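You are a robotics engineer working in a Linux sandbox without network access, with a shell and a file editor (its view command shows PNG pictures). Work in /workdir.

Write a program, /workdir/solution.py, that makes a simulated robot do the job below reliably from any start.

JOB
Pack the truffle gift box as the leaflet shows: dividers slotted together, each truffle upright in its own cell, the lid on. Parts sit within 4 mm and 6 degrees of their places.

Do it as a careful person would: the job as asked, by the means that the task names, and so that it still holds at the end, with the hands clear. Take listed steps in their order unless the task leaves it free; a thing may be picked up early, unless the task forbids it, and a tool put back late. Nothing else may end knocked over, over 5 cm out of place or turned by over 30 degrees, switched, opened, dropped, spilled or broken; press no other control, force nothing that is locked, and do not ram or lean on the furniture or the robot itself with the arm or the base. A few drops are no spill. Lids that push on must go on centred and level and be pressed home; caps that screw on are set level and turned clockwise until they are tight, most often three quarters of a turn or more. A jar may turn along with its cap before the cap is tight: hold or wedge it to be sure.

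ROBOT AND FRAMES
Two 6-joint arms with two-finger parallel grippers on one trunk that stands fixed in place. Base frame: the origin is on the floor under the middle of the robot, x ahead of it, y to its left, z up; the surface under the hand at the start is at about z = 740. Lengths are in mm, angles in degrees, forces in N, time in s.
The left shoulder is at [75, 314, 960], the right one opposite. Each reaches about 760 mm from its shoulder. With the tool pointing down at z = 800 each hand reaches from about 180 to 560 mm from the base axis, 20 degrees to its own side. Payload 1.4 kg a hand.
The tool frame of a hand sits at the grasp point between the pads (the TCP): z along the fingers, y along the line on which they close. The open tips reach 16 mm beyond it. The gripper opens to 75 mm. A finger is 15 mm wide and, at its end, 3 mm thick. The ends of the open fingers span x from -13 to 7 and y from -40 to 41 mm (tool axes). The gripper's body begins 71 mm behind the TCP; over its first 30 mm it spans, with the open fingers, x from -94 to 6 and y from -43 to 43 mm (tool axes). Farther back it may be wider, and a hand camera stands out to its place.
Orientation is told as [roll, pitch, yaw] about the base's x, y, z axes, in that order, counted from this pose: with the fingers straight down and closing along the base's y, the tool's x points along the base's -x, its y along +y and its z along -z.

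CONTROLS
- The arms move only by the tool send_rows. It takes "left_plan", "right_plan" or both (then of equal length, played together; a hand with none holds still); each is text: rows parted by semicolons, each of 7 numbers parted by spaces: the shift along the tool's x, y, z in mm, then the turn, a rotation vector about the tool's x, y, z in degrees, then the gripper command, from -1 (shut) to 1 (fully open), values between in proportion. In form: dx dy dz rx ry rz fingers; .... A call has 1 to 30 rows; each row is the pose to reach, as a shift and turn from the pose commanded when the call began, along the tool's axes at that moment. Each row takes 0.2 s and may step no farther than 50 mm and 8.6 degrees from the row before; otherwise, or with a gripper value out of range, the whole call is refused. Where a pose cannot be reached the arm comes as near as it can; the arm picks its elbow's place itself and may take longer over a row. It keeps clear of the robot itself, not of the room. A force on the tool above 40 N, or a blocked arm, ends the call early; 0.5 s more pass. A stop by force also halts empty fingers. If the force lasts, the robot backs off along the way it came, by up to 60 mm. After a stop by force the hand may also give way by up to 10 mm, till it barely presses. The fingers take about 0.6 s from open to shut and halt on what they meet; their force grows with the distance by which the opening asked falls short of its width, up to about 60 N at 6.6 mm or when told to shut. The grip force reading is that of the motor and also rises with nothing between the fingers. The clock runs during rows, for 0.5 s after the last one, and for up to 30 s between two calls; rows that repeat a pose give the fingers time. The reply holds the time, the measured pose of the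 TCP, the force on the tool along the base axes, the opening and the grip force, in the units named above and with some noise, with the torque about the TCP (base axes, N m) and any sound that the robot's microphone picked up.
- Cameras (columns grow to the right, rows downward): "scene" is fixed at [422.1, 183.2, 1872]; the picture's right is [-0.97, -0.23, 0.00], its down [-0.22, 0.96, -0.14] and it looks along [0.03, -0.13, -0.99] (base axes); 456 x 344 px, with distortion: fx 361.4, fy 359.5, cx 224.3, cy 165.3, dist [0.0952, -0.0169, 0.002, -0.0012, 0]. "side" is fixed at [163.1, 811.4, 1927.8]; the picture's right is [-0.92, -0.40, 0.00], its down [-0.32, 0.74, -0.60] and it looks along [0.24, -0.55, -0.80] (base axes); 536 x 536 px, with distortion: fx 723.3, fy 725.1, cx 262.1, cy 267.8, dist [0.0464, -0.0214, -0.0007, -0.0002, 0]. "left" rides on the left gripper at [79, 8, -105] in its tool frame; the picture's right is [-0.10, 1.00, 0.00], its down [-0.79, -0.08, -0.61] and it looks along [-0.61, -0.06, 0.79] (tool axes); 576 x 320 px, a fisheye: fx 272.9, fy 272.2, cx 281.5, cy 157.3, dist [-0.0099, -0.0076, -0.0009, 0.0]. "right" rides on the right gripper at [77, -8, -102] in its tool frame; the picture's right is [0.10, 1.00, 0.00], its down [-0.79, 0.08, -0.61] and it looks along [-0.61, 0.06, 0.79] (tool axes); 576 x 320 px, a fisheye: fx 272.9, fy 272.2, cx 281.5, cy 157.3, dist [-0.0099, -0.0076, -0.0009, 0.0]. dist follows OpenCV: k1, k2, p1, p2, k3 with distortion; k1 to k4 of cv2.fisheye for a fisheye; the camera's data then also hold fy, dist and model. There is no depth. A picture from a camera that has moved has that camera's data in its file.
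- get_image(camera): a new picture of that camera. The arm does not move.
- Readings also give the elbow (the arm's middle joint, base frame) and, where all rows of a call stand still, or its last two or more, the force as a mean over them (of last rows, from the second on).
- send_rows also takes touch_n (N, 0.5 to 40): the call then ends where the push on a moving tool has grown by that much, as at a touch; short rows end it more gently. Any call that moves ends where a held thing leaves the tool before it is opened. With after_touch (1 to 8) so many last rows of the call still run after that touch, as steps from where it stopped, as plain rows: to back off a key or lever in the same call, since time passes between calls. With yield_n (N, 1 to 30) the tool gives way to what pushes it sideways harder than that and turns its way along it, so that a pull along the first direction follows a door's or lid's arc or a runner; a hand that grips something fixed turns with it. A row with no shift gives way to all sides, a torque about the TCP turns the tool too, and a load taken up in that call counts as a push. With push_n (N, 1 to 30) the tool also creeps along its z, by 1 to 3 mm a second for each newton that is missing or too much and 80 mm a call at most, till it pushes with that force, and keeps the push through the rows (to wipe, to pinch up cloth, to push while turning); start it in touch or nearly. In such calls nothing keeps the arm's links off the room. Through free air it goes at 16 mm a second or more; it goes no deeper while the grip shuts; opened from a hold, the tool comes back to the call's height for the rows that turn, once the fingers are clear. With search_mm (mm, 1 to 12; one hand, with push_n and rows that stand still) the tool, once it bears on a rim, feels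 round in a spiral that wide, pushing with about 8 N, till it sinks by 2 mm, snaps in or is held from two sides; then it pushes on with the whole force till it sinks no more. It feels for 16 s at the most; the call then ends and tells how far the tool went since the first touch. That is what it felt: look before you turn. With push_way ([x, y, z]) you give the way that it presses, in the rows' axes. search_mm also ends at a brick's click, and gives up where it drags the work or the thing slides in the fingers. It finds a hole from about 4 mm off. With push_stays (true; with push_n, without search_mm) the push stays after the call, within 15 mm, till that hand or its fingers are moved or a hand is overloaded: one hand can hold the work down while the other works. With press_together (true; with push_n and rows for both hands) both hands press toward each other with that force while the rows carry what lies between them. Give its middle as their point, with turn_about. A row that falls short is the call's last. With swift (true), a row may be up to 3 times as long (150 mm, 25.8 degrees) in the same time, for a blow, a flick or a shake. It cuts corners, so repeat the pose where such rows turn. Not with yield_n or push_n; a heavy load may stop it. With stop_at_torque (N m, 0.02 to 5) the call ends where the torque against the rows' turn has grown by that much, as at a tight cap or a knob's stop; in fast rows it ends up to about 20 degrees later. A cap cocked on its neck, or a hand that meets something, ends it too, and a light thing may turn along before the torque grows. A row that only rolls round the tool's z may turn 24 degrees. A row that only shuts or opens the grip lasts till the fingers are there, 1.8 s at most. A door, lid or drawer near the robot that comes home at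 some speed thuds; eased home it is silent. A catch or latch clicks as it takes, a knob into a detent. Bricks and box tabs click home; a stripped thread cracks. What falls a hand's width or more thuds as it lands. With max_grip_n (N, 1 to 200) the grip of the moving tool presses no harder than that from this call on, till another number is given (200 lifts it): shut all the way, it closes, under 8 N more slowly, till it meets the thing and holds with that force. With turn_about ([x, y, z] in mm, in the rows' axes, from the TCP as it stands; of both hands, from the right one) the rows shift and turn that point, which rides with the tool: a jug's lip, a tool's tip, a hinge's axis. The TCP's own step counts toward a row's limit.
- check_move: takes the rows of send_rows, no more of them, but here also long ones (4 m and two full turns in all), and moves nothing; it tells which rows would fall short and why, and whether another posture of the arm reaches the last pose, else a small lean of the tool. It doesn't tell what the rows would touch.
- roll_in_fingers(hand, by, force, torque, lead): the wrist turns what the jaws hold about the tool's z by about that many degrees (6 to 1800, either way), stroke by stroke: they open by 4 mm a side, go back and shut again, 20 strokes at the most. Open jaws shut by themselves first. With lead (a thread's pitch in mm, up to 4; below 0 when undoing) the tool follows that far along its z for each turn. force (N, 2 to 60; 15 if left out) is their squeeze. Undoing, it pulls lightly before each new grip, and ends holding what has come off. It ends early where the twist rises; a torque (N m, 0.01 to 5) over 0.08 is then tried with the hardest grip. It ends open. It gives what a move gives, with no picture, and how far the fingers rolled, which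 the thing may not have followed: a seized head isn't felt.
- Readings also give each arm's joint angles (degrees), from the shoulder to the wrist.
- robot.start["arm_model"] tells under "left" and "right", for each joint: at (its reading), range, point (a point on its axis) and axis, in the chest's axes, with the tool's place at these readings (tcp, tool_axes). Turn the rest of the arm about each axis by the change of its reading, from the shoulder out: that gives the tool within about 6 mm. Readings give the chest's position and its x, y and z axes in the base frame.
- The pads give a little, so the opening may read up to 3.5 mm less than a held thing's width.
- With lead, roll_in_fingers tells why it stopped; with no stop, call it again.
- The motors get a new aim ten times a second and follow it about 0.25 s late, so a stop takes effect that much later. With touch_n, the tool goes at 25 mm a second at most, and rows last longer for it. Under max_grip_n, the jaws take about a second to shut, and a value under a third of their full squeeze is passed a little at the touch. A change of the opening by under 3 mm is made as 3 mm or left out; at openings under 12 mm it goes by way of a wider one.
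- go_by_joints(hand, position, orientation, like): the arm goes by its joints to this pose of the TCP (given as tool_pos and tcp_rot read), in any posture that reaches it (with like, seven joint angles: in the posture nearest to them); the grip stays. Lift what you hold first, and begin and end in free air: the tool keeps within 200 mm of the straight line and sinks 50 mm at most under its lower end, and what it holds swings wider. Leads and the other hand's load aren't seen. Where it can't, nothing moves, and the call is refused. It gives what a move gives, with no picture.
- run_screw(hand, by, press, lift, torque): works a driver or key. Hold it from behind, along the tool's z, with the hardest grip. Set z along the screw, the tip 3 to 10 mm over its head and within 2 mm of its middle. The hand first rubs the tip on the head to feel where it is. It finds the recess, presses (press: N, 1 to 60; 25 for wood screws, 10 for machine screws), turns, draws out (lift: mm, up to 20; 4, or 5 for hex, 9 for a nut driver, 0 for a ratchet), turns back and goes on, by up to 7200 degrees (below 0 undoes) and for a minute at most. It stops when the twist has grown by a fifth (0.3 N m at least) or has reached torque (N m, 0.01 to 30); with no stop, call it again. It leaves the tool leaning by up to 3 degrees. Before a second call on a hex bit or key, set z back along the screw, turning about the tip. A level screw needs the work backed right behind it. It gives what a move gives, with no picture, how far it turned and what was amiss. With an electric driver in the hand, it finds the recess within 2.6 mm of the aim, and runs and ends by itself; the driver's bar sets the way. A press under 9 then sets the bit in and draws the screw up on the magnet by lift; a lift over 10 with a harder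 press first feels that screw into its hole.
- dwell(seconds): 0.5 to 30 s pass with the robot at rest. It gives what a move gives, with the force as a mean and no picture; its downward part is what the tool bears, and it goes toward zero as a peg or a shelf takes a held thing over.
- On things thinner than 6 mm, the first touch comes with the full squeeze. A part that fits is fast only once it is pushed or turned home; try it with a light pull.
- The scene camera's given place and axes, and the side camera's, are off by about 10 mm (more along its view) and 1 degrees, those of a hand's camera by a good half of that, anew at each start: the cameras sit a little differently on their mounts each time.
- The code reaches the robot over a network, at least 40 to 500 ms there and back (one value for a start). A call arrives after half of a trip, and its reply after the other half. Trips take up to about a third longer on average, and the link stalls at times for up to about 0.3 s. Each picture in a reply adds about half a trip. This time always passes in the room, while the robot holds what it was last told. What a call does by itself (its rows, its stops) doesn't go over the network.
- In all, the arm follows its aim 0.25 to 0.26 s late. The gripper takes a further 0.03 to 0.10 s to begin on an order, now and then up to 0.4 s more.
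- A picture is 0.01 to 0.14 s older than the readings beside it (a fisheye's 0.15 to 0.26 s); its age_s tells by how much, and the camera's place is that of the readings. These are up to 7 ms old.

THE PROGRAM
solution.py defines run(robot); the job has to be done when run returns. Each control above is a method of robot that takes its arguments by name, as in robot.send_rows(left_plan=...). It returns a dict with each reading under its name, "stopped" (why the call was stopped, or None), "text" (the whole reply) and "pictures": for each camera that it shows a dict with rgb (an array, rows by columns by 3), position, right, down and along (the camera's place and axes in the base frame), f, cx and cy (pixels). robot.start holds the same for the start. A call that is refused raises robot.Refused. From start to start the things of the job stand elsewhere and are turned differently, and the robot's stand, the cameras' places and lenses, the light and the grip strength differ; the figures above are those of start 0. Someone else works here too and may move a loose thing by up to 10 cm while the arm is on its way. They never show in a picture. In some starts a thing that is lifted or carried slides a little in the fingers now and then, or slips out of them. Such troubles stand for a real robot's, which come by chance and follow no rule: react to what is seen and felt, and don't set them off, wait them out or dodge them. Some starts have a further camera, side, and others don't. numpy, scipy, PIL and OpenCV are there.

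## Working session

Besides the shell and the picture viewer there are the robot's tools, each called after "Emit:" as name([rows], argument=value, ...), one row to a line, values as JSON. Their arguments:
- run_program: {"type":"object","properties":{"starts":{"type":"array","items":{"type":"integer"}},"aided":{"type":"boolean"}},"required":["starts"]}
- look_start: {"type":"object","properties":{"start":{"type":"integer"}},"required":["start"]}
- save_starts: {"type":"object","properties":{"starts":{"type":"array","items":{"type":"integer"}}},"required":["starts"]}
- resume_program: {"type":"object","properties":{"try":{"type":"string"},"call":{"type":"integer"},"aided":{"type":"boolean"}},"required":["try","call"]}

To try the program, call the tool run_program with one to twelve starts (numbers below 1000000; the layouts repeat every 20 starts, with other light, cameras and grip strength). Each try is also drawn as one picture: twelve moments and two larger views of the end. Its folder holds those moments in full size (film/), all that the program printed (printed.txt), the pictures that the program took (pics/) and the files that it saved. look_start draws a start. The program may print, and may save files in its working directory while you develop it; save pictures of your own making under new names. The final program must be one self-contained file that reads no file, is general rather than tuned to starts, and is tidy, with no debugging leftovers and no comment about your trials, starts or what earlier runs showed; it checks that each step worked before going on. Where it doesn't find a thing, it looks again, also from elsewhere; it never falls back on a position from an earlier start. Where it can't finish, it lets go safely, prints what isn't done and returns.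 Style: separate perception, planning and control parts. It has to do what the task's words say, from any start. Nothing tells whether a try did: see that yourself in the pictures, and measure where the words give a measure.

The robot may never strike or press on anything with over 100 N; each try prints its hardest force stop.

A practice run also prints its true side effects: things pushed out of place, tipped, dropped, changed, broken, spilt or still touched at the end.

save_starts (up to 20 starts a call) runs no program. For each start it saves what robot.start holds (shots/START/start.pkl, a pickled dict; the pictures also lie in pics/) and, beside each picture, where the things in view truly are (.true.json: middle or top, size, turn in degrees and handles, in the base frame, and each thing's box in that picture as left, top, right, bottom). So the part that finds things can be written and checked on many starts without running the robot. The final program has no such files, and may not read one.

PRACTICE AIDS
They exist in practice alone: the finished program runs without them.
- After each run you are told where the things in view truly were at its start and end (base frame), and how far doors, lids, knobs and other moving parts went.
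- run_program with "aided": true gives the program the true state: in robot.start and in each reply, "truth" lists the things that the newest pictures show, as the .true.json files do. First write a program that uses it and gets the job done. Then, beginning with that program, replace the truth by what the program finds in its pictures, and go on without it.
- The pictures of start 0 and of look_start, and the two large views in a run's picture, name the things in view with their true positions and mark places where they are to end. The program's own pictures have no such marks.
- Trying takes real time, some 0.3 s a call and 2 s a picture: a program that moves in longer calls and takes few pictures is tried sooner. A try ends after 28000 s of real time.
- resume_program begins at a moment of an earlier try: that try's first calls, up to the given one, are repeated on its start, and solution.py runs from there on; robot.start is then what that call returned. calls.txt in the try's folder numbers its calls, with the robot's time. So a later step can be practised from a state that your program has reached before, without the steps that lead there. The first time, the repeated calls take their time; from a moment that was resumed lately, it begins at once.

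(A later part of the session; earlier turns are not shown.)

```bash
cd /workdir && ls src dev && wc -l src/*.py && ls runs | tail -30
```

```text
dev:
base.py
cam.py
cardlog.py
col1.py
crop.py
dbg.py
e1.py
e10.py
e11.py
e12.py
e13.py
e14.py
e2.py
e20.py
e21.py
e22.py
e3.py
e4.py
e5.py
e6.py
e7.py
e8.py
e9.py
ed.py
endcheck.py
ends.py
final.py
fing.py
fing2.py
g1.py
g10.py
g2.py
g3.py
g4.py
g5.py
g6.py
g7.py
g8.py
g9.py
kin0.py
lib.py
meas.py
mem.py
mk.sh
mont.py
n.sh
names.py
old3.py
plot.py
reg1.py
reg2.py
reg3.py
reg4.py
shapes0.py
strip.py
sum.py
t1.py
t10.py
t11.py
t12.py
t13.py
t14.py
t15.py
t16.py
t17.py
t18.py
t19.py
t2.py
t20.py
t21.py
t22.py
t23.py
t24.py
t25.py
t26.py
t27.py
t28.py
t29.py
t3.py
t30.py
t31.py
t32.py
t33.py
t34.py
t35.py
t36.py
t37.py
t38.py
t39.py
t4.py
t40.py
t41.py
t42.py
t5.py
t6.py
t7.py
t8.py
t9.py
truth.py

src:
05_head.py
10_geom.py
20_kin.py
25_shapes.py
30_view.py
35_fit.py
40_find.py
45_eye.py
50_survey.py
55_plan.py
60_arm.py
70_skills.py
80_job.py
     8 src/05_head.py
   114 src/10_geom.py
    38 src/20_kin.py
   304 src/25_shapes.py
   171 src/30_view.py
   108 src/35_fit.py
    50 src/40_find.py
   210 src/45_eye.py
   285 src/50_survey.py
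   243 src/55_plan.py
   193 src/60_arm.py
   610 src/70_skills.py
   288 src/80_job.py
  2622 total
058_start4116
058_start4117
058_start4119
059_start4004
059_start4012
059_start4100
059_start4103
059_start4109
059_start4114
059_start4115
060_start6001
060_start6003
060_start6005
060_start6007
060_start6008
060_start6010
060_start6012
060_start6014
060_start6016
060_start6018
061_start6020
061_start6022
061_start6024
061_start6026
061_start6029
061_start6031
061_start6033
061_start6035
061_start6037
061_start6039
```

```bash
cd /workdir && cat src/05_head.py src/10_geom.py src/20_kin.py src/25_shapes.py
```

```text
"""Packs the truffle gift box: five dividers, twelve truffles, the lid.

The fixed cameras tell roughly where the box, the lid and the trays are. All fine
work goes by the hand cameras: edge models of the parts are fitted to their
pictures, which also corrects the errors of the arms' own readings.

Parts: geometry, models, perception, planning, control (arm, skills, job).
"""
import copy
from contextlib import suppress
from functools import cached_property
from itertools import product

import cv2
import numpy as np
from scipy.optimize import least_squares
from scipy.spatial import KDTree
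from scipy.spatial.transform import Rotation


# ======================================================================
# Geometry: poses are 4 x 4 matrices, lengths mm, angles degrees
# ======================================================================

UP = np.array([0.0, 0.0, 1.0])
FINGERS_DOWN = np.diag([-1.0, 1.0, -1.0])
JOINT_AXES = np.eye(3)[[2, 1, 1, 1, 0, 2]]


def rot(vector):
    vector = np.radians(vector)
    return Rotation.from_rotvec(vector.reshape(-1, 3)).as_matrix().reshape(vector.shape + (3,))


def rot_vector(R):
    return np.degrees(Rotation.from_matrix(R).as_rotvec())


def pose(position=(0, 0, 0), R=np.eye(3)):
    T = np.zeros(np.broadcast_shapes(np.shape(position)[:-1], np.shape(R)[:-2]) + (4, 4))
    T[..., :3, :3] = R
    T[..., :3, 3] = position
    T[..., 3, 3] = 1
    return T


def shift(x=0.0, y=0.0, z=0.0):
    return pose((x, y, z))


def turn(x=0.0, y=0.0, z=0.0):
    return pose(R=rot([x, y, z]))


def twist(x):
    """The pose (or poses) for a shift and a rotation vector, six numbers in all."""
    return pose(x[..., :3], rot(x[..., 3:6]))


def planar(x):
    """The level pose (or poses) for two shifts and a turn."""
    return twist(x[..., :3] @ np.eye(6)[[0, 1, 5]])


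def untwist(T):
    return np.concatenate([T[:3, 3], rot_vector(T[:3, :3])])


def inverse(T):
    back = np.swapaxes(T[..., :3, :3], -1, -2)
    return pose(-(back @ T[..., :3, 3:])[..., 0], back)


def apply(T, points):
    points = np.asarray(points, float)
    return rotate(T, points) + (T[..., None, :3, 3] if points.ndim > 1 else T[..., :3, 3])


def difference(a, b):
    """The shift and the rotation vector that lead from pose b to pose a, along their parent's axes."""
    return np.concatenate([a[:3, 3] - b[:3, 3], rot_vector(a[:3, :3] @ b[:3, :3].T)])


def displaced(T, change):
    return pose(T[:3, 3] + change[..., :3], rot(change[..., 3:]) @ T[:3, :3])


def rotate(T, vectors):
    return vectors @ np.swapaxes(T[..., :3, :3], -1, -2)


def unit(v):
    return v / np.maximum(np.linalg.norm(v, axis=-1, keepdims=True), 1e-9)


def wrap(angle, period=360.0):
    return (angle + period / 2) % period - period / 2


def heading(T):
    """The direction of the pose's x axis on the table."""
    return np.degrees(np.arctan2(T[1, 0], T[0, 0]))


def flat_pose(x, y, z, yaw):
    return pose((x, y, z), rot([0, 0, yaw]))


def tool_pose(position, yaw=0.0, pitch=0.0, roll=0.0):
    """A tool pose whose camera looks along yaw.

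    Pitch leans the fingertips away from the camera, roll to its left.
    """
    R = rot([0, 0, yaw]) @ rot([0, -pitch, 0]) @ rot([roll, 0, 0])
    return pose(position, R @ FINGERS_DOWN)




def lean_of(T):
    """How far the pose is rolled about its own x axis, -90 to 90."""
    return wrap(np.degrees(np.arctan2(T[2, 1], T[2, 2])), 180)


class Kinematics:
    """The arm's chain: swing, shoulder, elbow, wrist pitch, wrist roll, tool spin."""

    UPPER, FORE, WRIST = 264.0, 252.24, 74.0
    TOOL = pose((-44.0, 0.0, -166.3), FINGERS_DOWN)
    LOW = np.array([-140.0, -80.0, 12.0, -250.0, -85.0, -115.0])
    HIGH = np.array([140.0, 115.0, 158.0, -80.0, 85.0, 115.0])

    def __init__(self, side):
        self.root = np.array([60.0, 300.0 * side, 960.0])

    def frames(self, q):
        """The pose of each link at its joint, then that of the tool."""
        offsets = (self.root, (20, 0, 0), (0, 0, self.UPPER), (0, 0, self.FORE), (0, 0, -self.WRIST), (0, 0, 0))
        frames, T = [], np.eye(4)
        for k, (offset, axis) in enumerate(zip(offsets, JOINT_AXES)):
            T = T @ pose(offset, rot(q[..., k, None] * axis))
            frames.append(T)
        return frames + [T @ self.TOOL]

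    def forward(self, q):
        return self.frames(q)[-1]

    def solve(self, T):
        """The joint angles for a tool pose, and how many mm the arm has to spare."""
        wrist = T @ inverse(self.TOOL)
        x, y, z = wrist[:3, 3] - self.root
        swing = np.degrees(np.arctan2(y, x))
        pitch, roll, spin = Rotation.from_matrix(rot([0, 0, -swing]) @ wrist[:3, :3]).as_euler("YXZ", degrees=True)
        out = np.hypot(x, y) - 20 + self.WRIST * np.sin(np.radians(pitch))
        up = z + self.WRIST * np.cos(np.radians(pitch))
        span = np.hypot(out, up)
        bend = np.arccos(np.clip((span ** 2 - self.UPPER ** 2 - self.FORE ** 2) / (2 * self.UPPER * self.FORE), -1, 1))
        shoulder = np.arctan2(out, up) - np.arctan2(self.FORE * np.sin(bend), self.UPPER + self.FORE * np.cos(bend))
        shoulder, bend = np.degrees([shoulder, bend])
        return np.array([swing, shoulder, bend, pitch - shoulder - bend, roll, spin]), self.UPPER + self.FORE - span


# ======================================================================
# The things of the job, each in its own frame: origin under its middle, x along it
# ======================================================================

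TABLE_Z = 740.0
TRAY_SIZE = np.array([154.8, 124.6, 8.0])       # half length, half width, height
BOX_SIZE = np.array([88.5, 67.5, 39.0])
BOX_WALL = 5.0
RIB_TOP = 27.0
CELL = 42.0
LID_SIZE = np.array([93.4, 72.7, 13.5])
LID_SKIRT = 9.0
KNOB_RADIUS, KNOB_FOOT, KNOB_TOP = 11.8, 22.0, 36.0
CARD_HEIGHT, CARD_THICKNESS = 22.0, 2.0
STEEPEST = 56.0                                # a card that leans farther lies: no finger gets behind its top
GOLD_BLOOM = 0.6                               # how much thicker a card looks in pictures
TRUFFLE_RADIUS, TRUFFLE_MIDDLE = 14.8, 15.2
CUP_FOOT, CUP_RIM, CUP_HEIGHT = 11.0, 14.5, 13.0
FINGERTIP = 16.0


class Edges:
    """Sample points on edges, with each edge's direction and the way to its brighter side, if known."""

    def __init__(self, points=(), tangents=(), brighter=(0, 0, 0)):
        self.points = np.reshape(np.asarray(points, float), (-1, 3))
        self.tangents = np.reshape(np.asarray(tangents, float), (-1, 3))
        self.brighter = np.zeros_like(self.points) + brighter

    @staticmethod
    def line(corners, spacing=3.0, brighter=(0, 0, 0)):
        edges = Edges()
        corners = np.asarray(corners, float)
        for a, b in zip(corners[:-1], corners[1:]):
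            count = max(1, int(round(np.linalg.norm(b - a) / spacing)))
            shares = (np.arange(count)[:, None] + 0.5) / count
            edges += Edges(a + shares * (b - a), np.tile(unit(b - a), (count, 1)), brighter)
        return edges

    @staticmethod
    def rectangle(x, y, z, inside=0, spacing=3.0):
        """A level rectangle; inside is 1 where it is brighter within, -1 where darker."""
        edges = Edges.line([(-x, -y, z), (x, -y, z), (x, y, z), (-x, y, z), (-x, -y, z)], spacing)
        return Edges(edges.points, edges.tangents, inside * np.cross(UP, edges.tangents))

    def __add__(self, other):
        return Edges(np.vstack([self.points, other.points]), np.vstack([self.tangents, other.tangents]),
                     np.vstack([self.brighter, other.brighter]))

    def __getitem__(self, chosen):
        return Edges(self.points[chosen], self.tangents[chosen], self.brighter[chosen])

    def __len__(self):
        return len(self.points)

    def moved(self, T):
        return Edges(apply(T, self.points), rotate(T, self.tangents), rotate(T, self.brighter))

    def facing(self, eye):
        """The same edges, directed so that their normals in a picture point to the brighter side."""
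        side = (np.cross(self.points - eye, self.tangents) * self.brighter).sum(1)
        return Edges(self.points, np.where(side[:, None] < 0, -self.tangents, self.tangents), self.brighter)

    @property
    def signed(self):
        return self.brighter.any(1)


class Shape:
    """A thing's edges, and the blocks that make up its body."""

    def __init__(self, edges, blocks):
        self.edges, self.blocks = edges, blocks

    def outline(self, eye):
        return self.edges

    def hides(self, points, eye):
        hidden = np.zeros(len(points), bool)
        ray = np.where(np.abs(points - eye) < 1e-9, 1e-9, points - eye)
        for low, high in self.blocks:
            a, b = (np.add(low, 0.15) - eye) / ray, (np.add(high, -0.15) - eye) / ray
            enters, leaves = np.minimum(a, b).max(1), np.maximum(a, b).min(1)
            hidden |= (enters < leaves) & (enters < 1) & (leaves > 0)
        return hidden


def block(x, y, foot, top):
    return (-x, -y, foot), (x, y, top)


def walls(x, y, thickness, top):
    u, v = x - thickness, y - thickness
    return [((-x, -y, 0), (x, -v, top)), ((-x, v, 0), (x, y, top)), ((-x, -y, 0), (-u, y, top)), ((u, -y, 0), (x, y, top))]


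def uprights(x, y, foot, top, spacing=3.0):
    return sum((Edges.line([(s * x, t * y, foot), (s * x, t * y, top)], spacing) for s in (1, -1) for t in (1, -1)), Edges())


class Tray(Shape):
    def __init__(self):
        x, y, z = TRAY_SIZE
        super().__init__(Edges.rectangle(x, y, z - 0.6, 1, 6), [block(x, y, 0, z - 0.6)])

    def outline(self, eye):
        outward = np.cross(self.edges.tangents, UP)
        near = ((eye - self.edges.points) * outward).sum(1) > 0
        return self.edges[~near] + self.edges[near].moved(shift(z=1.5 - TRAY_SIZE[2]))


class Box(Shape):
    def __init__(self):
        x, y, z = BOX_SIZE
        u, v = x - BOX_WALL, y - BOX_WALL
        edges = (Edges.rectangle(x, y, z) + Edges.rectangle(u, v, z, -1) + Edges.rectangle(u, v, BOX_WALL, 0, 5)
                 + Edges.rectangle(x, y, 0, 1, 4) + uprights(x, y, 0, z) + uprights(u, v, BOX_WALL, z))
        for end in (u - 3, 3 - u):
            for middle in (CELL / 2, -CELL / 2):
                for side in (1, -1):
                    rib = [(end, middle + 1.6 * side, h) for h in (BOX_WALL + 2, RIB_TOP - 3)]
                    edges += Edges.line(rib, 3, (0, side, 0))
        super().__init__(edges, walls(x, y, BOX_WALL, z) + [block(x, y, 0, BOX_WALL)])


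class Divider(Shape):
    def __init__(self, length, slots, slots_up):
        self.half = length / 2
        y, top = CARD_THICKNESS / 2, CARD_HEIGHT
        whole = [(-self.half, self.half)]
        slot_sides = [slot + side for slot in slots for side in (-2.5, 2.5)]
        self.stretches = stops = np.sort([*whole[0]] + slot_sides).reshape(-1, 2)
        self.tops = sum((Edges.line([(a, 0, top), (b, 0, top)]) for a, b in (stops if slots_up else whole)), Edges())
        self.notches = np.array([(slot, 0, top - 5 if slots_up else 5) for slot in slots])
        self.feet = sum((Edges.line([(a, 0, 0), (b, 0, 0)]) for a, b in (whole if slots_up else stops)), Edges())
        super().__init__(Edges(), [block(self.half, y, 0, top)])

    def outline(self, eye):
        edges = Edges()
        for side in np.array([0.5, -0.5]) * (CARD_THICKNESS + GOLD_BLOOM):
            shows = eye[1] / side > 1
            line = self.feet if shows else self.tops
            edges += Edges(line.points + (0, side, 0), line.tangents, (0, -side, 0))
            for end in (self.half, -self.half):
                if shows != (eye[0] / end > 1) and abs(eye[1]) > 0.15 * eye[2]:
                    edges += Edges.line([(end, side, 1), (end, side, CARD_HEIGHT - 1)], 2.5, (-end, 0, 0))
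        for end in (self.half, -self.half) if abs(eye[1]) < 0.2 * eye[2] else ():
            z = 0 if eye[0] / end > 1 else CARD_HEIGHT
            edges += Edges.line([(end, -0.3, z), (end, 0.3, z)], 0.12, (-end, 0, 0))
        return edges


class Dropped(Divider):
    """A divider that may lean or lie, and so may be seen from any side."""

    def __init__(self, divider):
        self.half, self.blocks = divider.half, divider.blocks

    def outline(self, eye):
        middle = np.array([0, 0, CARD_HEIGHT / 2])
        half = middle + (self.half, (CARD_THICKNESS + GOLD_BLOOM) / 2, 0)
        edges = Edges()
        for along, s, t in product((0, 2), (1, -1), (1, -1)):
            rim, face, length = s * np.eye(3)[2 - along], t * np.eye(3)[1], half * np.eye(3)[along]
            corner = middle + half * (rim + face)
            if ((eye - corner) @ rim > 0) != ((eye - corner) @ face > 0):
                edges += Edges.line([corner - length, corner + length], 1.5 if along else 4, -rim - face)
        return edges


class Seated(Shape):
    """A divider in the box, where its bright top shows best."""

    def __init__(self, divider):
        y = (CARD_THICKNESS + GOLD_BLOOM) / 2
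        lines = [Edges.line([(a, side * y, CARD_HEIGHT), (b, side * y, CARD_HEIGHT)], 3, (0, -side, 0))
                 for a, b in divider.stretches for side in (1, -1)]
        super().__init__(sum(lines, Edges()), divider.blocks)


class Lid(Shape):
    def __init__(self, see_through=False):
        x, y, z = LID_SIZE
        frame, bar = 15.4, 10.0
        pane = (x - frame - bar) / 2
        edges = Edges.rectangle(x, y, z, 1) + Edges.rectangle(x, y, 0, 0, 5) + uprights(x, y, 0, z)
        for side in (1, -1):
            edges += Edges.rectangle(pane, y - frame, z).moved(shift(side * (bar + pane)))
        panes_out = walls(x, y, frame, z) + [block(bar, y, LID_SKIRT, z)]
        super().__init__(edges, (panes_out if see_through else [block(x, y, 0, z)]) + [block(9, 9, z, KNOB_TOP - 1)])

    def outline(self, eye):
        across = unit(np.cross(eye, UP)) * KNOB_RADIUS
        sides = [Edges.line([side * across + (0, 0, z) for z in (KNOB_FOOT, KNOB_TOP - 3)], 2) for side in (1, -1)]
        return sum(sides, self.edges)


class Truffle(Shape):
    """A ball in a cup, with its top along the axis. However it lies, its frame stays level under the ball's middle."""

    CENTRE = np.array([0, 0, TRUFFLE_MIDDLE])

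    def __init__(self, axis=UP):
        self.axis = axis
        self.stance = pose(self.CENTRE, rot(unit(np.cross(UP, axis)) * np.degrees(np.arccos(axis[2])))) @ pose(-self.CENTRE)
        super().__init__(Edges(), [block(x, y, 0, 2 * TRUFFLE_MIDDLE) for x, y in ((14, 7), (11, 11), (7, 14))])

    @staticmethod
    def rims(centres, eye, count):
        """Points and tangents round the outlines of balls, lowest point first."""
        ray = centres[..., None, :] - eye
        share = TRUFFLE_RADIUS / np.linalg.norm(ray, axis=-1, keepdims=True)
        across = unit(np.cross(ray, [0.01, 0.02, 1]))
        down = np.cross(unit(ray), across)
        angles = np.linspace(0, 2 * np.pi, count, endpoint=False)[:, None]
        outward = np.cos(angles) * down + np.sin(angles) * across
        points = centres[..., None, :] - ray * share ** 2 + outward * TRUFFLE_RADIUS * np.sqrt(1 - share ** 2)
        return points, np.cross(unit(ray), outward)

    @staticmethod
    def cups(feet, eye, count):
        """Points and tangents along the near side of standing cups, at their feet and at their rims."""
        angles = np.arctan2(*(eye - feet).T[1::-1])[:, None] + np.linspace(-1, 1, count)
        outward = np.stack([np.cos(angles), np.sin(angles), 0 * angles], -1)
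        points = feet[:, None] + np.hstack([CUP_FOOT * outward, CUP_RIM * outward + (0, 0, CUP_HEIGHT)])
        return points, np.cross(UP, np.hstack([outward, outward]))

    def outline(self, eye):
        return self._upright_outline(apply(inverse(self.stance), eye)).moved(self.stance)

    def _upright_outline(self, eye):
        ball = Edges(*self.rims(self.CENTRE, eye, 44))
        edges = ball[ball.points[:, 2] > TRUFFLE_MIDDLE - 1]
        flare = (CUP_RIM - CUP_FOOT) / CUP_HEIGHT
        steepness = (CUP_FOOT + flare * eye[2]) / max(np.hypot(*eye[:2]), 1e-6)
        if abs(steepness) > 0.8:
            return edges
        angles = np.arctan2(eye[1], eye[0]) + np.linspace(-1, 1, 11) * np.arccos(steepness)
        outward = np.stack([np.cos(angles), np.sin(angles), 0 * angles], 1)
        along = np.cross(UP, outward)
        foot, rim = CUP_FOOT * outward, CUP_RIM * outward + (0, 0, CUP_HEIGHT)
        bottom = Edges(foot, along, outward).moved(turn(z=0 if eye[2] > 0 else 180))
        edges += bottom + Edges(rim, along, UP)[1:-1]
        return sum((Edges.line([foot[k], rim[k]], 2.5, outward[k]) for k in (0, -1)), edges)

    def hides(self, points, eye):
        ray = points - eye
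        along = np.clip(((self.CENTRE - eye) * ray).sum(1) / (ray * ray).sum(1), 0, 1)
        return np.linalg.norm(eye + along[:, None] * ray - self.CENTRE, axis=1) < TRUFFLE_RADIUS - 0.2


TRAY, BOX, LID, LID_FRAME, TRUFFLE = Tray(), Box(), Lid(), Lid(see_through=True), Truffle()
AIR = Shape(Edges(), [])   # for a site that shows nothing: there the hand goes by its readings
TOPPLED = [Truffle(rot([0, 0, yaw]) @ rot([0, 75, 0]) @ UP) for yaw in range(0, 360, 15)]
LONG_DIVIDER = Divider(166.0, (-CELL, 0.0, CELL), slots_up=True)
SHORT_DIVIDER = Divider(122.0, (-CELL / 2, CELL / 2), slots_up=False)
LONG_SEATED, SHORT_SEATED = Seated(LONG_DIVIDER), Seated(SHORT_DIVIDER)
CELLS = [pose((u * CELL, v * CELL, BOX_WALL)) for u in (-1.5, -0.5, 0.5, 1.5) for v in (-1, 0, 1)]
UPRIGHT = {"long divider": LONG_DIVIDER, "short divider": SHORT_DIVIDER}
SEATED = {"long divider": LONG_SEATED, "short divider": SHORT_SEATED}


def visible_edges(parts, eye, others=()):
    """The edges of the parts, (shape, pose) each, that neither they nor the others hide from the eye.

    Edges that point at the eye don't show, nor does gold card against gold card.
    """
    edges = sum((shape.outline(apply(inverse(T), eye)).moved(T) for shape, T in parts), Edges())
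    edges = edges[np.abs((unit(edges.points - eye) * edges.tangents).sum(1)) < 0.95]
    for shape, T in list(parts) + list(others):
        back = inverse(T)
        edges = edges[~shape.hides(apply(back, edges.points), apply(back, eye))]
        if isinstance(shape, Divider) and isinstance(parts[0][0], Divider):
            backdrop = eye + 2 * (edges.points - 2 * unit(edges.brighter) - eye)
            edges = edges[~shape.hides(apply(back, backdrop), apply(back, eye))]
    return edges.facing(eye)


def finger_edges(opening):
    """The fingers' outline as their camera sees it, in the tool frame."""
    lines = [[(6, 2.3, 16), (6, 0.7, 16)], [(6, 3.2, 14.5), (6.3, 7.2, -9.7)], [(6.4, 8, -12.6), (6.7, 17.7, -37)]]
    if opening > 30:
        lines.append([(-10, 0.15, 12.5), (-43, 1.75, -26.8)])
    return sum((Edges.line([(x, side * (y + opening / 2), z) for x, y, z in line], 1.6)
                for line in lines for side in (1, -1)), Edges())


def hand_hulls(opening):
    """Convex pieces that cover the gripper, in the tool frame."""
    knuckle = [(6.4, 0, -11), (6.4, 7.5, -11), (-30, 1, -11), (-30, 7.5, -11)]
    pieces = [knuckle + [(6, 0, 16), (6, 3, 16), (-7, 0, 16), (-7, 3, 16)],
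              knuckle + [(7, 0, -70), (7, 27, -58), (7, 27, -72), (-80, 3, -70), (-80, 25, -72), (-54, 2, -40)]]
    hulls = [[(x, side * (y + opening / 2), z) for x, y, z in piece] for piece in pieces for side in (1, -1)]
    return hulls + [[(x, y, z) for x in (8, -40, -94) for y in (-46, -15, 15, 46) for z in (-66, -100)]]


def hand_points(opening):
    """Points all over the gripper and its camera, in the tool frame."""
    camera = [(x, y, z) for x in (55, 100) for y in (-28, 28) for z in (-88, -125)]
    shares = np.linspace(0, 0.5, 4)[:, None, None, None]
    hulls = map(np.array, hand_hulls(opening) + [camera])
    return np.vstack([(hull + shares * (hull[:, None] - hull)).reshape(-1, 3) for hull in hulls])
```

```bash
cd /workdir && cat src/30_view.py src/35_fit.py src/40_find.py
```

```text
# ======================================================================
# Perception
# ======================================================================

DULL = 100.0


def warmth(colours):
    """Near 0 for grey things, about 0.2 for wood, more for gold card."""
    return (colours[..., 0] - colours[..., 2]) / (colours.sum(-1) + 30)


def yellowness(colours):
    """Below 0 for pink, near 0 for grey, about 0.12 for wood and 0.25 for gold card."""
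    return (colours[..., 1] - colours[..., 2]) / (colours.sum(-1) + 30)


def goldness(colours):
    """About 0.1 more for gold card than for wood or grey, even where it glares."""
    return colours @ (-1, 2, -1) / (colours.sum(-1) + 80)


class View:
    """One picture with its lens; points are given in the camera's frame."""

    BINS = 24

    def __init__(self, picture):
        self.rgb = np.asarray(picture["rgb"])
        self.height, self.width = self.rgb.shape[:2]
        self.focal = np.array([picture["f"], picture.get("fy", picture["f"])])
        self.centre = np.array([picture["cx"], picture["cy"]])
        self.dist = np.concatenate([np.asarray(picture.get("dist", []), float), np.zeros(5)])
        self.fisheye = picture.get("model") == "fisheye"
        axes = np.array([picture["right"], picture["down"], picture["along"]]).T
        self.pose = pose(picture["position"], Rotation.from_matrix(axes).as_matrix())
        self.image = cv2.GaussianBlur(self.rgb.astype(np.float32), (0, 0), 0.6)
        self.free = np.zeros(self.rgb.shape[:2], np.uint8)
        self.free[3:-3, 3:-3] = 1
        if self.fisheye:
            rows, columns = np.mgrid[:self.height, :self.width]
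            self.free[np.hypot(columns - self.centre[0], rows - self.centre[1]) > 1.02 * self.focal[0]] = 0
        self.burnt = cv2.erode(self.rgb.min(2), np.ones((5, 5), np.uint8)) > 235
        self.grey = np.full(3, 125.0)
        self._responses = {}

    def _shaded(self, levels):
        view = copy.copy(self)
        view.image, view._responses = np.repeat(levels[..., None], 3, 2).astype(np.float32), {}
        return view

    @cached_property
    def tinted(self):
        """The same view with grey things bright, and wood and glare dark, whatever the light."""
        glare = np.maximum(self.image[..., 0] - 205, 0)
        return self._shaded(np.clip(170 - 450 * warmth(self.image) - 1.5 * glare, 20, 230))

    @cached_property
    def golden(self):
        """The same view with gold card bright and all else dark."""
        gold = goldness(cv2.GaussianBlur(self.image, (0, 0), 0.5))
        return self._shaded(np.clip(DULL + 1200 * (gold - np.median(gold[self.free > 0])), DULL, 230))

    def suited_to(self, shape):
        return self.tinted if shape is TRAY else self.golden if isinstance(shape, Divider) else self

    def _distort(self, x, y):
        k = self.dist
        r2 = x * x + y * y
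        if self.fisheye:
            gain = 1 + r2 * (k[0] + r2 * (k[1] + r2 * (k[2] + r2 * k[3])))
            return x * gain, y * gain
        r2 = np.minimum(r2, 1.5)
        gain = 1 + r2 * (k[0] + r2 * (k[1] + r2 * k[4]))
        return (x * gain + 2 * k[2] * x * y + k[3] * (r2 + 2 * x * x),
                y * gain + k[2] * (r2 + 2 * y * y) + 2 * k[3] * x * y)

    def pixels(self, points):
        x, y, z = points[..., 0], points[..., 1], points[..., 2]
        if self.fisheye:
            r = np.maximum(np.hypot(x, y), 1e-6)
            scale = np.minimum(np.arctan2(r, z), 1.6) / r
        else:
            scale = 1 / np.maximum(z, 1.0)
        return np.stack(self._distort(x * scale, y * scale), -1) * self.focal + self.centre

    def outline(self, points, tangents):
        """The pixels of edge points and the edges' normals in the picture."""
        at = self.pixels(points)
        along = unit(self.pixels(points + 0.5 * tangents) - at)
        return at, np.stack([-along[..., 1], along[..., 0]], -1)

    def _indices(self, at):
        return (np.clip(np.rint(at[..., 1]).astype(int), 0, self.height - 1),
                np.clip(np.rint(at[..., 0]).astype(int), 0, self.width - 1))

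    def shows(self, at):
        return self.free[self._indices(at)] > 0

    def telling(self, at):
        """How much it counts if no edge is found at each place: less where the picture is burnt out."""
        return self.shows(at) * (1 - 0.6 * self.burnt[self._indices(at)])

    def hide(self, corners, margin):
        """Leaves the convex hull of these points out of all later searches."""
        hull = cv2.convexHull(np.rint(self.pixels(corners)).astype(np.int32))
        cv2.fillConvexPoly(self.free, hull, 0)
        cv2.polylines(self.free, [hull], True, 0, 2 * margin + 1)
        self._responses = {}

    def colours(self, at):
        count = at.size // 2
        rows = np.resize(at.astype(np.float32), (count // 256 + 1, 256, 2))
        found = cv2.remap(self.image, rows, None, cv2.INTER_LINEAR, borderMode=cv2.BORDER_REPLICATE)
        return found.reshape(-1, 3)[:count].reshape(at.shape[:-1] + (3,))

    def sample(self, points):
        """The colours at points of the frame that the view is posed in, and whether they show."""
        at = self.pixels(apply(inverse(self.pose), points))
        return self.colours(at), self.shows(at)

    def edge_response(self, at, normals, signed, blur):
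        """How clearly an edge with this normal passes within some pixels of each place, 0 to 1."""
        if blur not in self._responses:
            self._responses[blur] = self._response_maps(blur)
        maps, rows, columns = self._responses[blur], *self._indices(at)
        if blur > 3:
            rows, columns = rows // 2, columns // 2
        bins = np.rint(np.arctan2(normals[..., 1], normals[..., 0]) * self.BINS / (2 * np.pi)).astype(int)
        reverse = maps[(bins + self.BINS // 2) % self.BINS, rows, columns]
        return np.maximum(maps[bins % self.BINS, rows, columns], np.where(signed, 0.3, 1.0) * reverse) / 255

    def _response_maps(self, blur):
        """One map of bytes for each direction."""
        if 0 not in self._responses:
            smooth = cv2.GaussianBlur(self.image, (0, 0), 0.7)
            level = cv2.GaussianBlur(smooth.mean(2), (0, 0), 2)[..., None] + 25
            gx = cv2.Sobel(smooth, -1, 1, 0, scale=1 / 8) / level
            gy = cv2.Sobel(smooth, -1, 0, 1, scale=1 / 8) / level
            xx, xy, yy = (gx * gx).sum(2), (gx * gy).sum(2), (gy * gy).sum(2)
            strength = (xx + yy) / (xx + yy + 0.045 ** 2) * self.free
            direction = 0.5 * np.arctan2(2 * xy, xx - yy)
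            direction += np.pi * (gx.sum(2) * np.cos(direction) + gy.sum(2) * np.sin(direction) < 0)
            angles = np.arange(self.BINS, dtype=np.float32) * np.float32(2 * np.pi / self.BINS)
            self._responses[0] = np.array([np.uint8(255 * strength * np.exp(16 * (np.cos(direction - angle) - 1)) + 0.5)
                                           for angle in angles])
        maps = self._responses[0]
        if blur > 3:
            quarters = [maps[:, i:i + self.height - 1:2, j:j + self.width - 1:2] for i in (0, 1) for j in (0, 1)]
            maps, blur = np.pad(np.maximum.reduce(quarters), ((0, 0), (0, 1), (0, 1))), blur // 2
        disc = cv2.getStructuringElement(cv2.MORPH_ELLIPSE, (2 * (blur // 2) + 1,) * 2)
        return np.array([cv2.GaussianBlur(cv2.dilate(m, disc), (0, 0), 0.6 * blur) for m in maps])

    def edges_near(self, at, normals, signed, reach, count=4):
        """The offsets along the normals and the strengths of the clearest edges within reach."""
        steps = np.arange(-reach - 1.5, reach + 1.6, 0.5)
        line = at[:, None] + steps[:, None] * normals[:, None]
        along = np.stack([normals[:, 1], -normals[:, 0]], -1)[:, None]
        profile = sum(self.colours(line + d * along) for d in (-1.5, -0.5, 0.5, 1.5)) / 4
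        rise = profile[:, 4:] + profile[:, 3:-1] - profile[:, 1:-3] - profile[:, :-4]
        slope = np.linalg.norm(rise, axis=2) / (3 * (profile.mean((1, 2))[:, None] + 25))
        before, here, after = slope[:, :-2], slope[:, 1:-1], slope[:, 2:]
        peak = (here > before) & (here >= after) & self.shows(line[:, 3:-3])
        peak &= ~signed[:, None] | (rise[:, 1:-1] @ (0.45, 0.45, 0.1) > 0)
        offsets = steps[3:-3] + 0.25 * (after - before) / np.maximum(2 * here - before - after, 1e-9)
        strength = np.where(peak, here, 0.0)
        best = np.argsort(-strength, 1)[:, :count]
        strength = np.take_along_axis(strength, best, 1)
        return np.where(strength > 0, np.take_along_axis(offsets, best, 1), 0.0), strength


class Fit:
    """Fits parameters so that modelled edges fall on the edges in pictures.

    A sight is (view, edges, placer): placer(x) gives the edges' pose in the
    view's camera frame. spread holds the prior standard deviations of x round zero;
    slack is how many pixels the model itself may be off.
    """

    def __init__(self, sights, spread, x=None, slack=1.0):
        self.sights = [sight for sight in sights if len(sight[1])]
        self.spread, self.slack = np.asarray(spread, float), slack
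        self.x = np.zeros(len(self.spread)) if x is None else x
        self.shown = self.matched = [np.zeros(0, bool) for _ in self.sights]

    def _outlines(self, x, stride=1):
        outlines = []
        for view, edges, placer in self.sights:
            T = placer(x)
            outlines.append(view.outline(apply(T, edges.points[::stride]), rotate(T, edges.tangents[::stride])))
        return outlines

    def _jacobian(self, at, normals):
        nudged = self.x + 0.01 * np.eye(len(self.x))
        pixels = np.concatenate([view.pixels(apply(placer(nudged), edges.points))
                                 for view, edges, placer in self.sights], 1)
        return ((pixels - at) * normals).sum(2).T / 0.01

    def _scores(self, xs, blur, stride):
        if len(xs) > 1500:
            return np.concatenate([self._scores(half, blur, stride) for half in np.array_split(xs, 2)])
        responses = [view.edge_response(at, normals, edges.signed[::stride], blur)
                     for (view, edges, _), (at, normals) in zip(self.sights, self._outlines(xs, stride))]
        return np.concatenate(responses, -1).mean(-1) - 0.002 * ((xs / self.spread) ** 2).sum(-1)

    def search(self, draws=2000, blurs=(12, 8, 4, 2), finalists=6):
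        """Finds the parameters from afar: random draws that narrow in, then a fit of the best."""
        if not self.sights:
            return self
        random = np.random.default_rng(0)
        stride = max(1, sum(len(edges) for _, edges, _ in self.sights) // 130)
        xs = random.normal(size=(draws, len(self.x))) * self.spread * 1.2
        xs[0] = self.x
        at, normals = (np.vstack(part) for part in zip(*self._outlines(self.x)))
        jacobian = self._jacobian(at, normals)
        stiffness = jacobian.T @ jacobian / len(at)
        for blur in blurs:
            best = self._distinct(xs, self._scores(xs, blur, stride), stiffness, blur / 3, 40)
            steps = np.linalg.inv(stiffness * 9 / blur ** 2 + np.diag(6 / self.spread ** 2))
            xs = np.repeat(best, 30, 0)
            xs = np.vstack([best, xs + random.normal(size=xs.shape) @ np.linalg.cholesky(steps).T])
        results = []
        for x in [self.x, *self._distinct(xs, self._scores(xs, blurs[-1], stride), stiffness, 2.5, finalists)]:
            self.x = x
            self.refine((5, 3, 2))
            results.append((self.weights.sum() - 0.5 * ((self.x / self.spread) ** 2).sum(), self.x))
        self.x = max(results, key=lambda result: result[0])[1]
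        return self.refine((2, 2))

    @staticmethod
    def _distinct(xs, scores, stiffness, gap, count):
        """The best of xs that lie at least gap pixels from each other."""
        xs, chosen = xs[np.argsort(-scores)], []
        while len(xs) and len(chosen) < count:
            chosen.append(xs[0])
            away = xs - xs[0]
            xs = xs[((away @ stiffness) * away).sum(1) > gap ** 2]
        return np.array(chosen)

    def refine(self, reaches=(6, 4, 2.5, 2)):
        for reach in reaches if self.sights else ():
            self._step(max(reach, 2 * self.slack))
        return self

    def _step(self, reach):
        outlines = self._outlines(self.x)
        self.shown = [view.telling(at) for (view, _, _), (at, _) in zip(self.sights, outlines)]
        found = [view.edges_near(at, normals, edges.signed, reach)
                 for (view, edges, _), (at, normals) in zip(self.sights, outlines)]
        at, normals = (np.vstack(part) for part in zip(*outlines))
        offsets, strengths = (np.vstack(part) for part in zip(*found))
        clear = strengths ** 2 / (strengths ** 2 + 0.04 ** 2) * (np.concatenate(self.shown)[:, None] > 0)
        jacobian = self._jacobian(at, normals)
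        prior = np.diag(self.spread ** -2.0)
        step = np.zeros(len(self.x))
        rows = np.arange(len(at))
        for width in np.geomspace(0.6 * reach, max(0.25 * reach, 0.8 * self.slack), 5):
            misses = offsets - (jacobian @ step)[:, None]
            weights = clear / (1 + (misses / width) ** 2) ** 2
            chosen = weights.argmax(1)
            weight = weights[rows, chosen] / max(width, 1.0) ** 2
            information = jacobian.T @ (jacobian * weight[:, None]) + prior
            step = np.linalg.solve(information, jacobian.T @ (weight * offsets[rows, chosen]) - prior @ self.x)
        self.x = self.x + step
        self.weights = weights[rows, chosen]
        good = (np.abs(offsets[rows, chosen] - jacobian @ step) < self.slack) & (clear[rows, chosen] > 0.2)
        self.matched = np.split(good, np.cumsum([len(s) for s in self.shown])[:-1])

    @property
    def support(self):
        """The share of the visible model edges that the pictures confirm."""
        return sum(m.sum() for m in self.matched) / max(10, sum(s.sum() for s in self.shown))

    @property
    def quality(self):
        """How clear and close the matched edges are, over all modelled ones, 0 to 1."""
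        return self.weights.mean() if self.sights else 0.0


def sweep(view, shape, z, xs, ys, yaws, count):
    """The level poses on a grid where the shape's outline agrees best with the picture."""
    back = inverse(view.pose)
    edges = visible_edges([(shape, np.eye(4))], np.array([0.3, 0.2, view.pose[2, 3] - z]))
    edges = edges[::max(1, len(edges) // 70)]
    places = np.stack(np.meshgrid(xs, ys, [z]), -1).reshape(-1, 3)
    scores = []
    for yaw in yaws:
        T = back @ pose(places, rot([0, 0, yaw]))
        at, normals = view.outline(apply(T, edges.points), rotate(T, edges.tangents))
        scores.append(view.edge_response(at, normals, edges.signed, 4).mean(-1))
    scores, found = np.array(scores), []
    for _ in range(count):
        i, k = np.unravel_index(scores.argmax(), scores.shape)
        found.append(flat_pose(*places[k], yaws[i]))
        near = np.linalg.norm(places - places[k], axis=1) < 25
        scores[np.ix_(np.abs(wrap(yaws - yaws[i], 180)) < 20, near)] = -1
    return found


def find_from_afar(view, shape, z):
    """Likely poses of a large thing in a fixed camera's picture, as (quality, pose), the best first."""
    view = view.suited_to(shape)
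    back, found = inverse(view.pose), []
    for guess in sweep(view, shape, z, np.arange(280, 760, 12.0), np.arange(-540, 541, 12.0), np.arange(-90, 90, 7.5), 16):
        edges = visible_edges([(shape, np.eye(4))], apply(inverse(guess), view.pose[:3, 3]))
        fit = Fit([(view, edges, lambda x: back @ guess @ planar(x) @ pose(x[..., 3:] * (0, 0, 1)))], (8, 8, 5, 10))
        fit.refine((4, 3, 2, 1.5))
        found.append((fit.quality, guess @ planar(fit.x)))
    return sorted(found, key=lambda item: -item[0])


def apart(a, b):
    return np.linalg.norm(a[:2, 3] - b[:2, 3])


def overview(view):
    """The poses of the box, the lid and the left and right tray; None for what doesn't show."""
    def best(candidates, least, allowed):
        return next((T for quality, T in candidates if quality > least and allowed(T)), None)

    trays = find_from_afar(view, TRAY, TABLE_Z)
    lid = best(find_from_afar(view, LID, TABLE_Z + TRAY_SIZE[2]), 0.55, lambda T: True)
    found = {"left": best(trays, 0.55, lambda T: T[1, 3] > 100),
             "right": best(trays, 0.55, lambda T: T[1, 3] < -100), "lid": lid}
    found["box"] = best(find_from_afar(view, BOX, TABLE_Z), 0.22,
                        lambda T: all(other is None or apart(T, other) > 130 for other in found.values()))
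    return found
```

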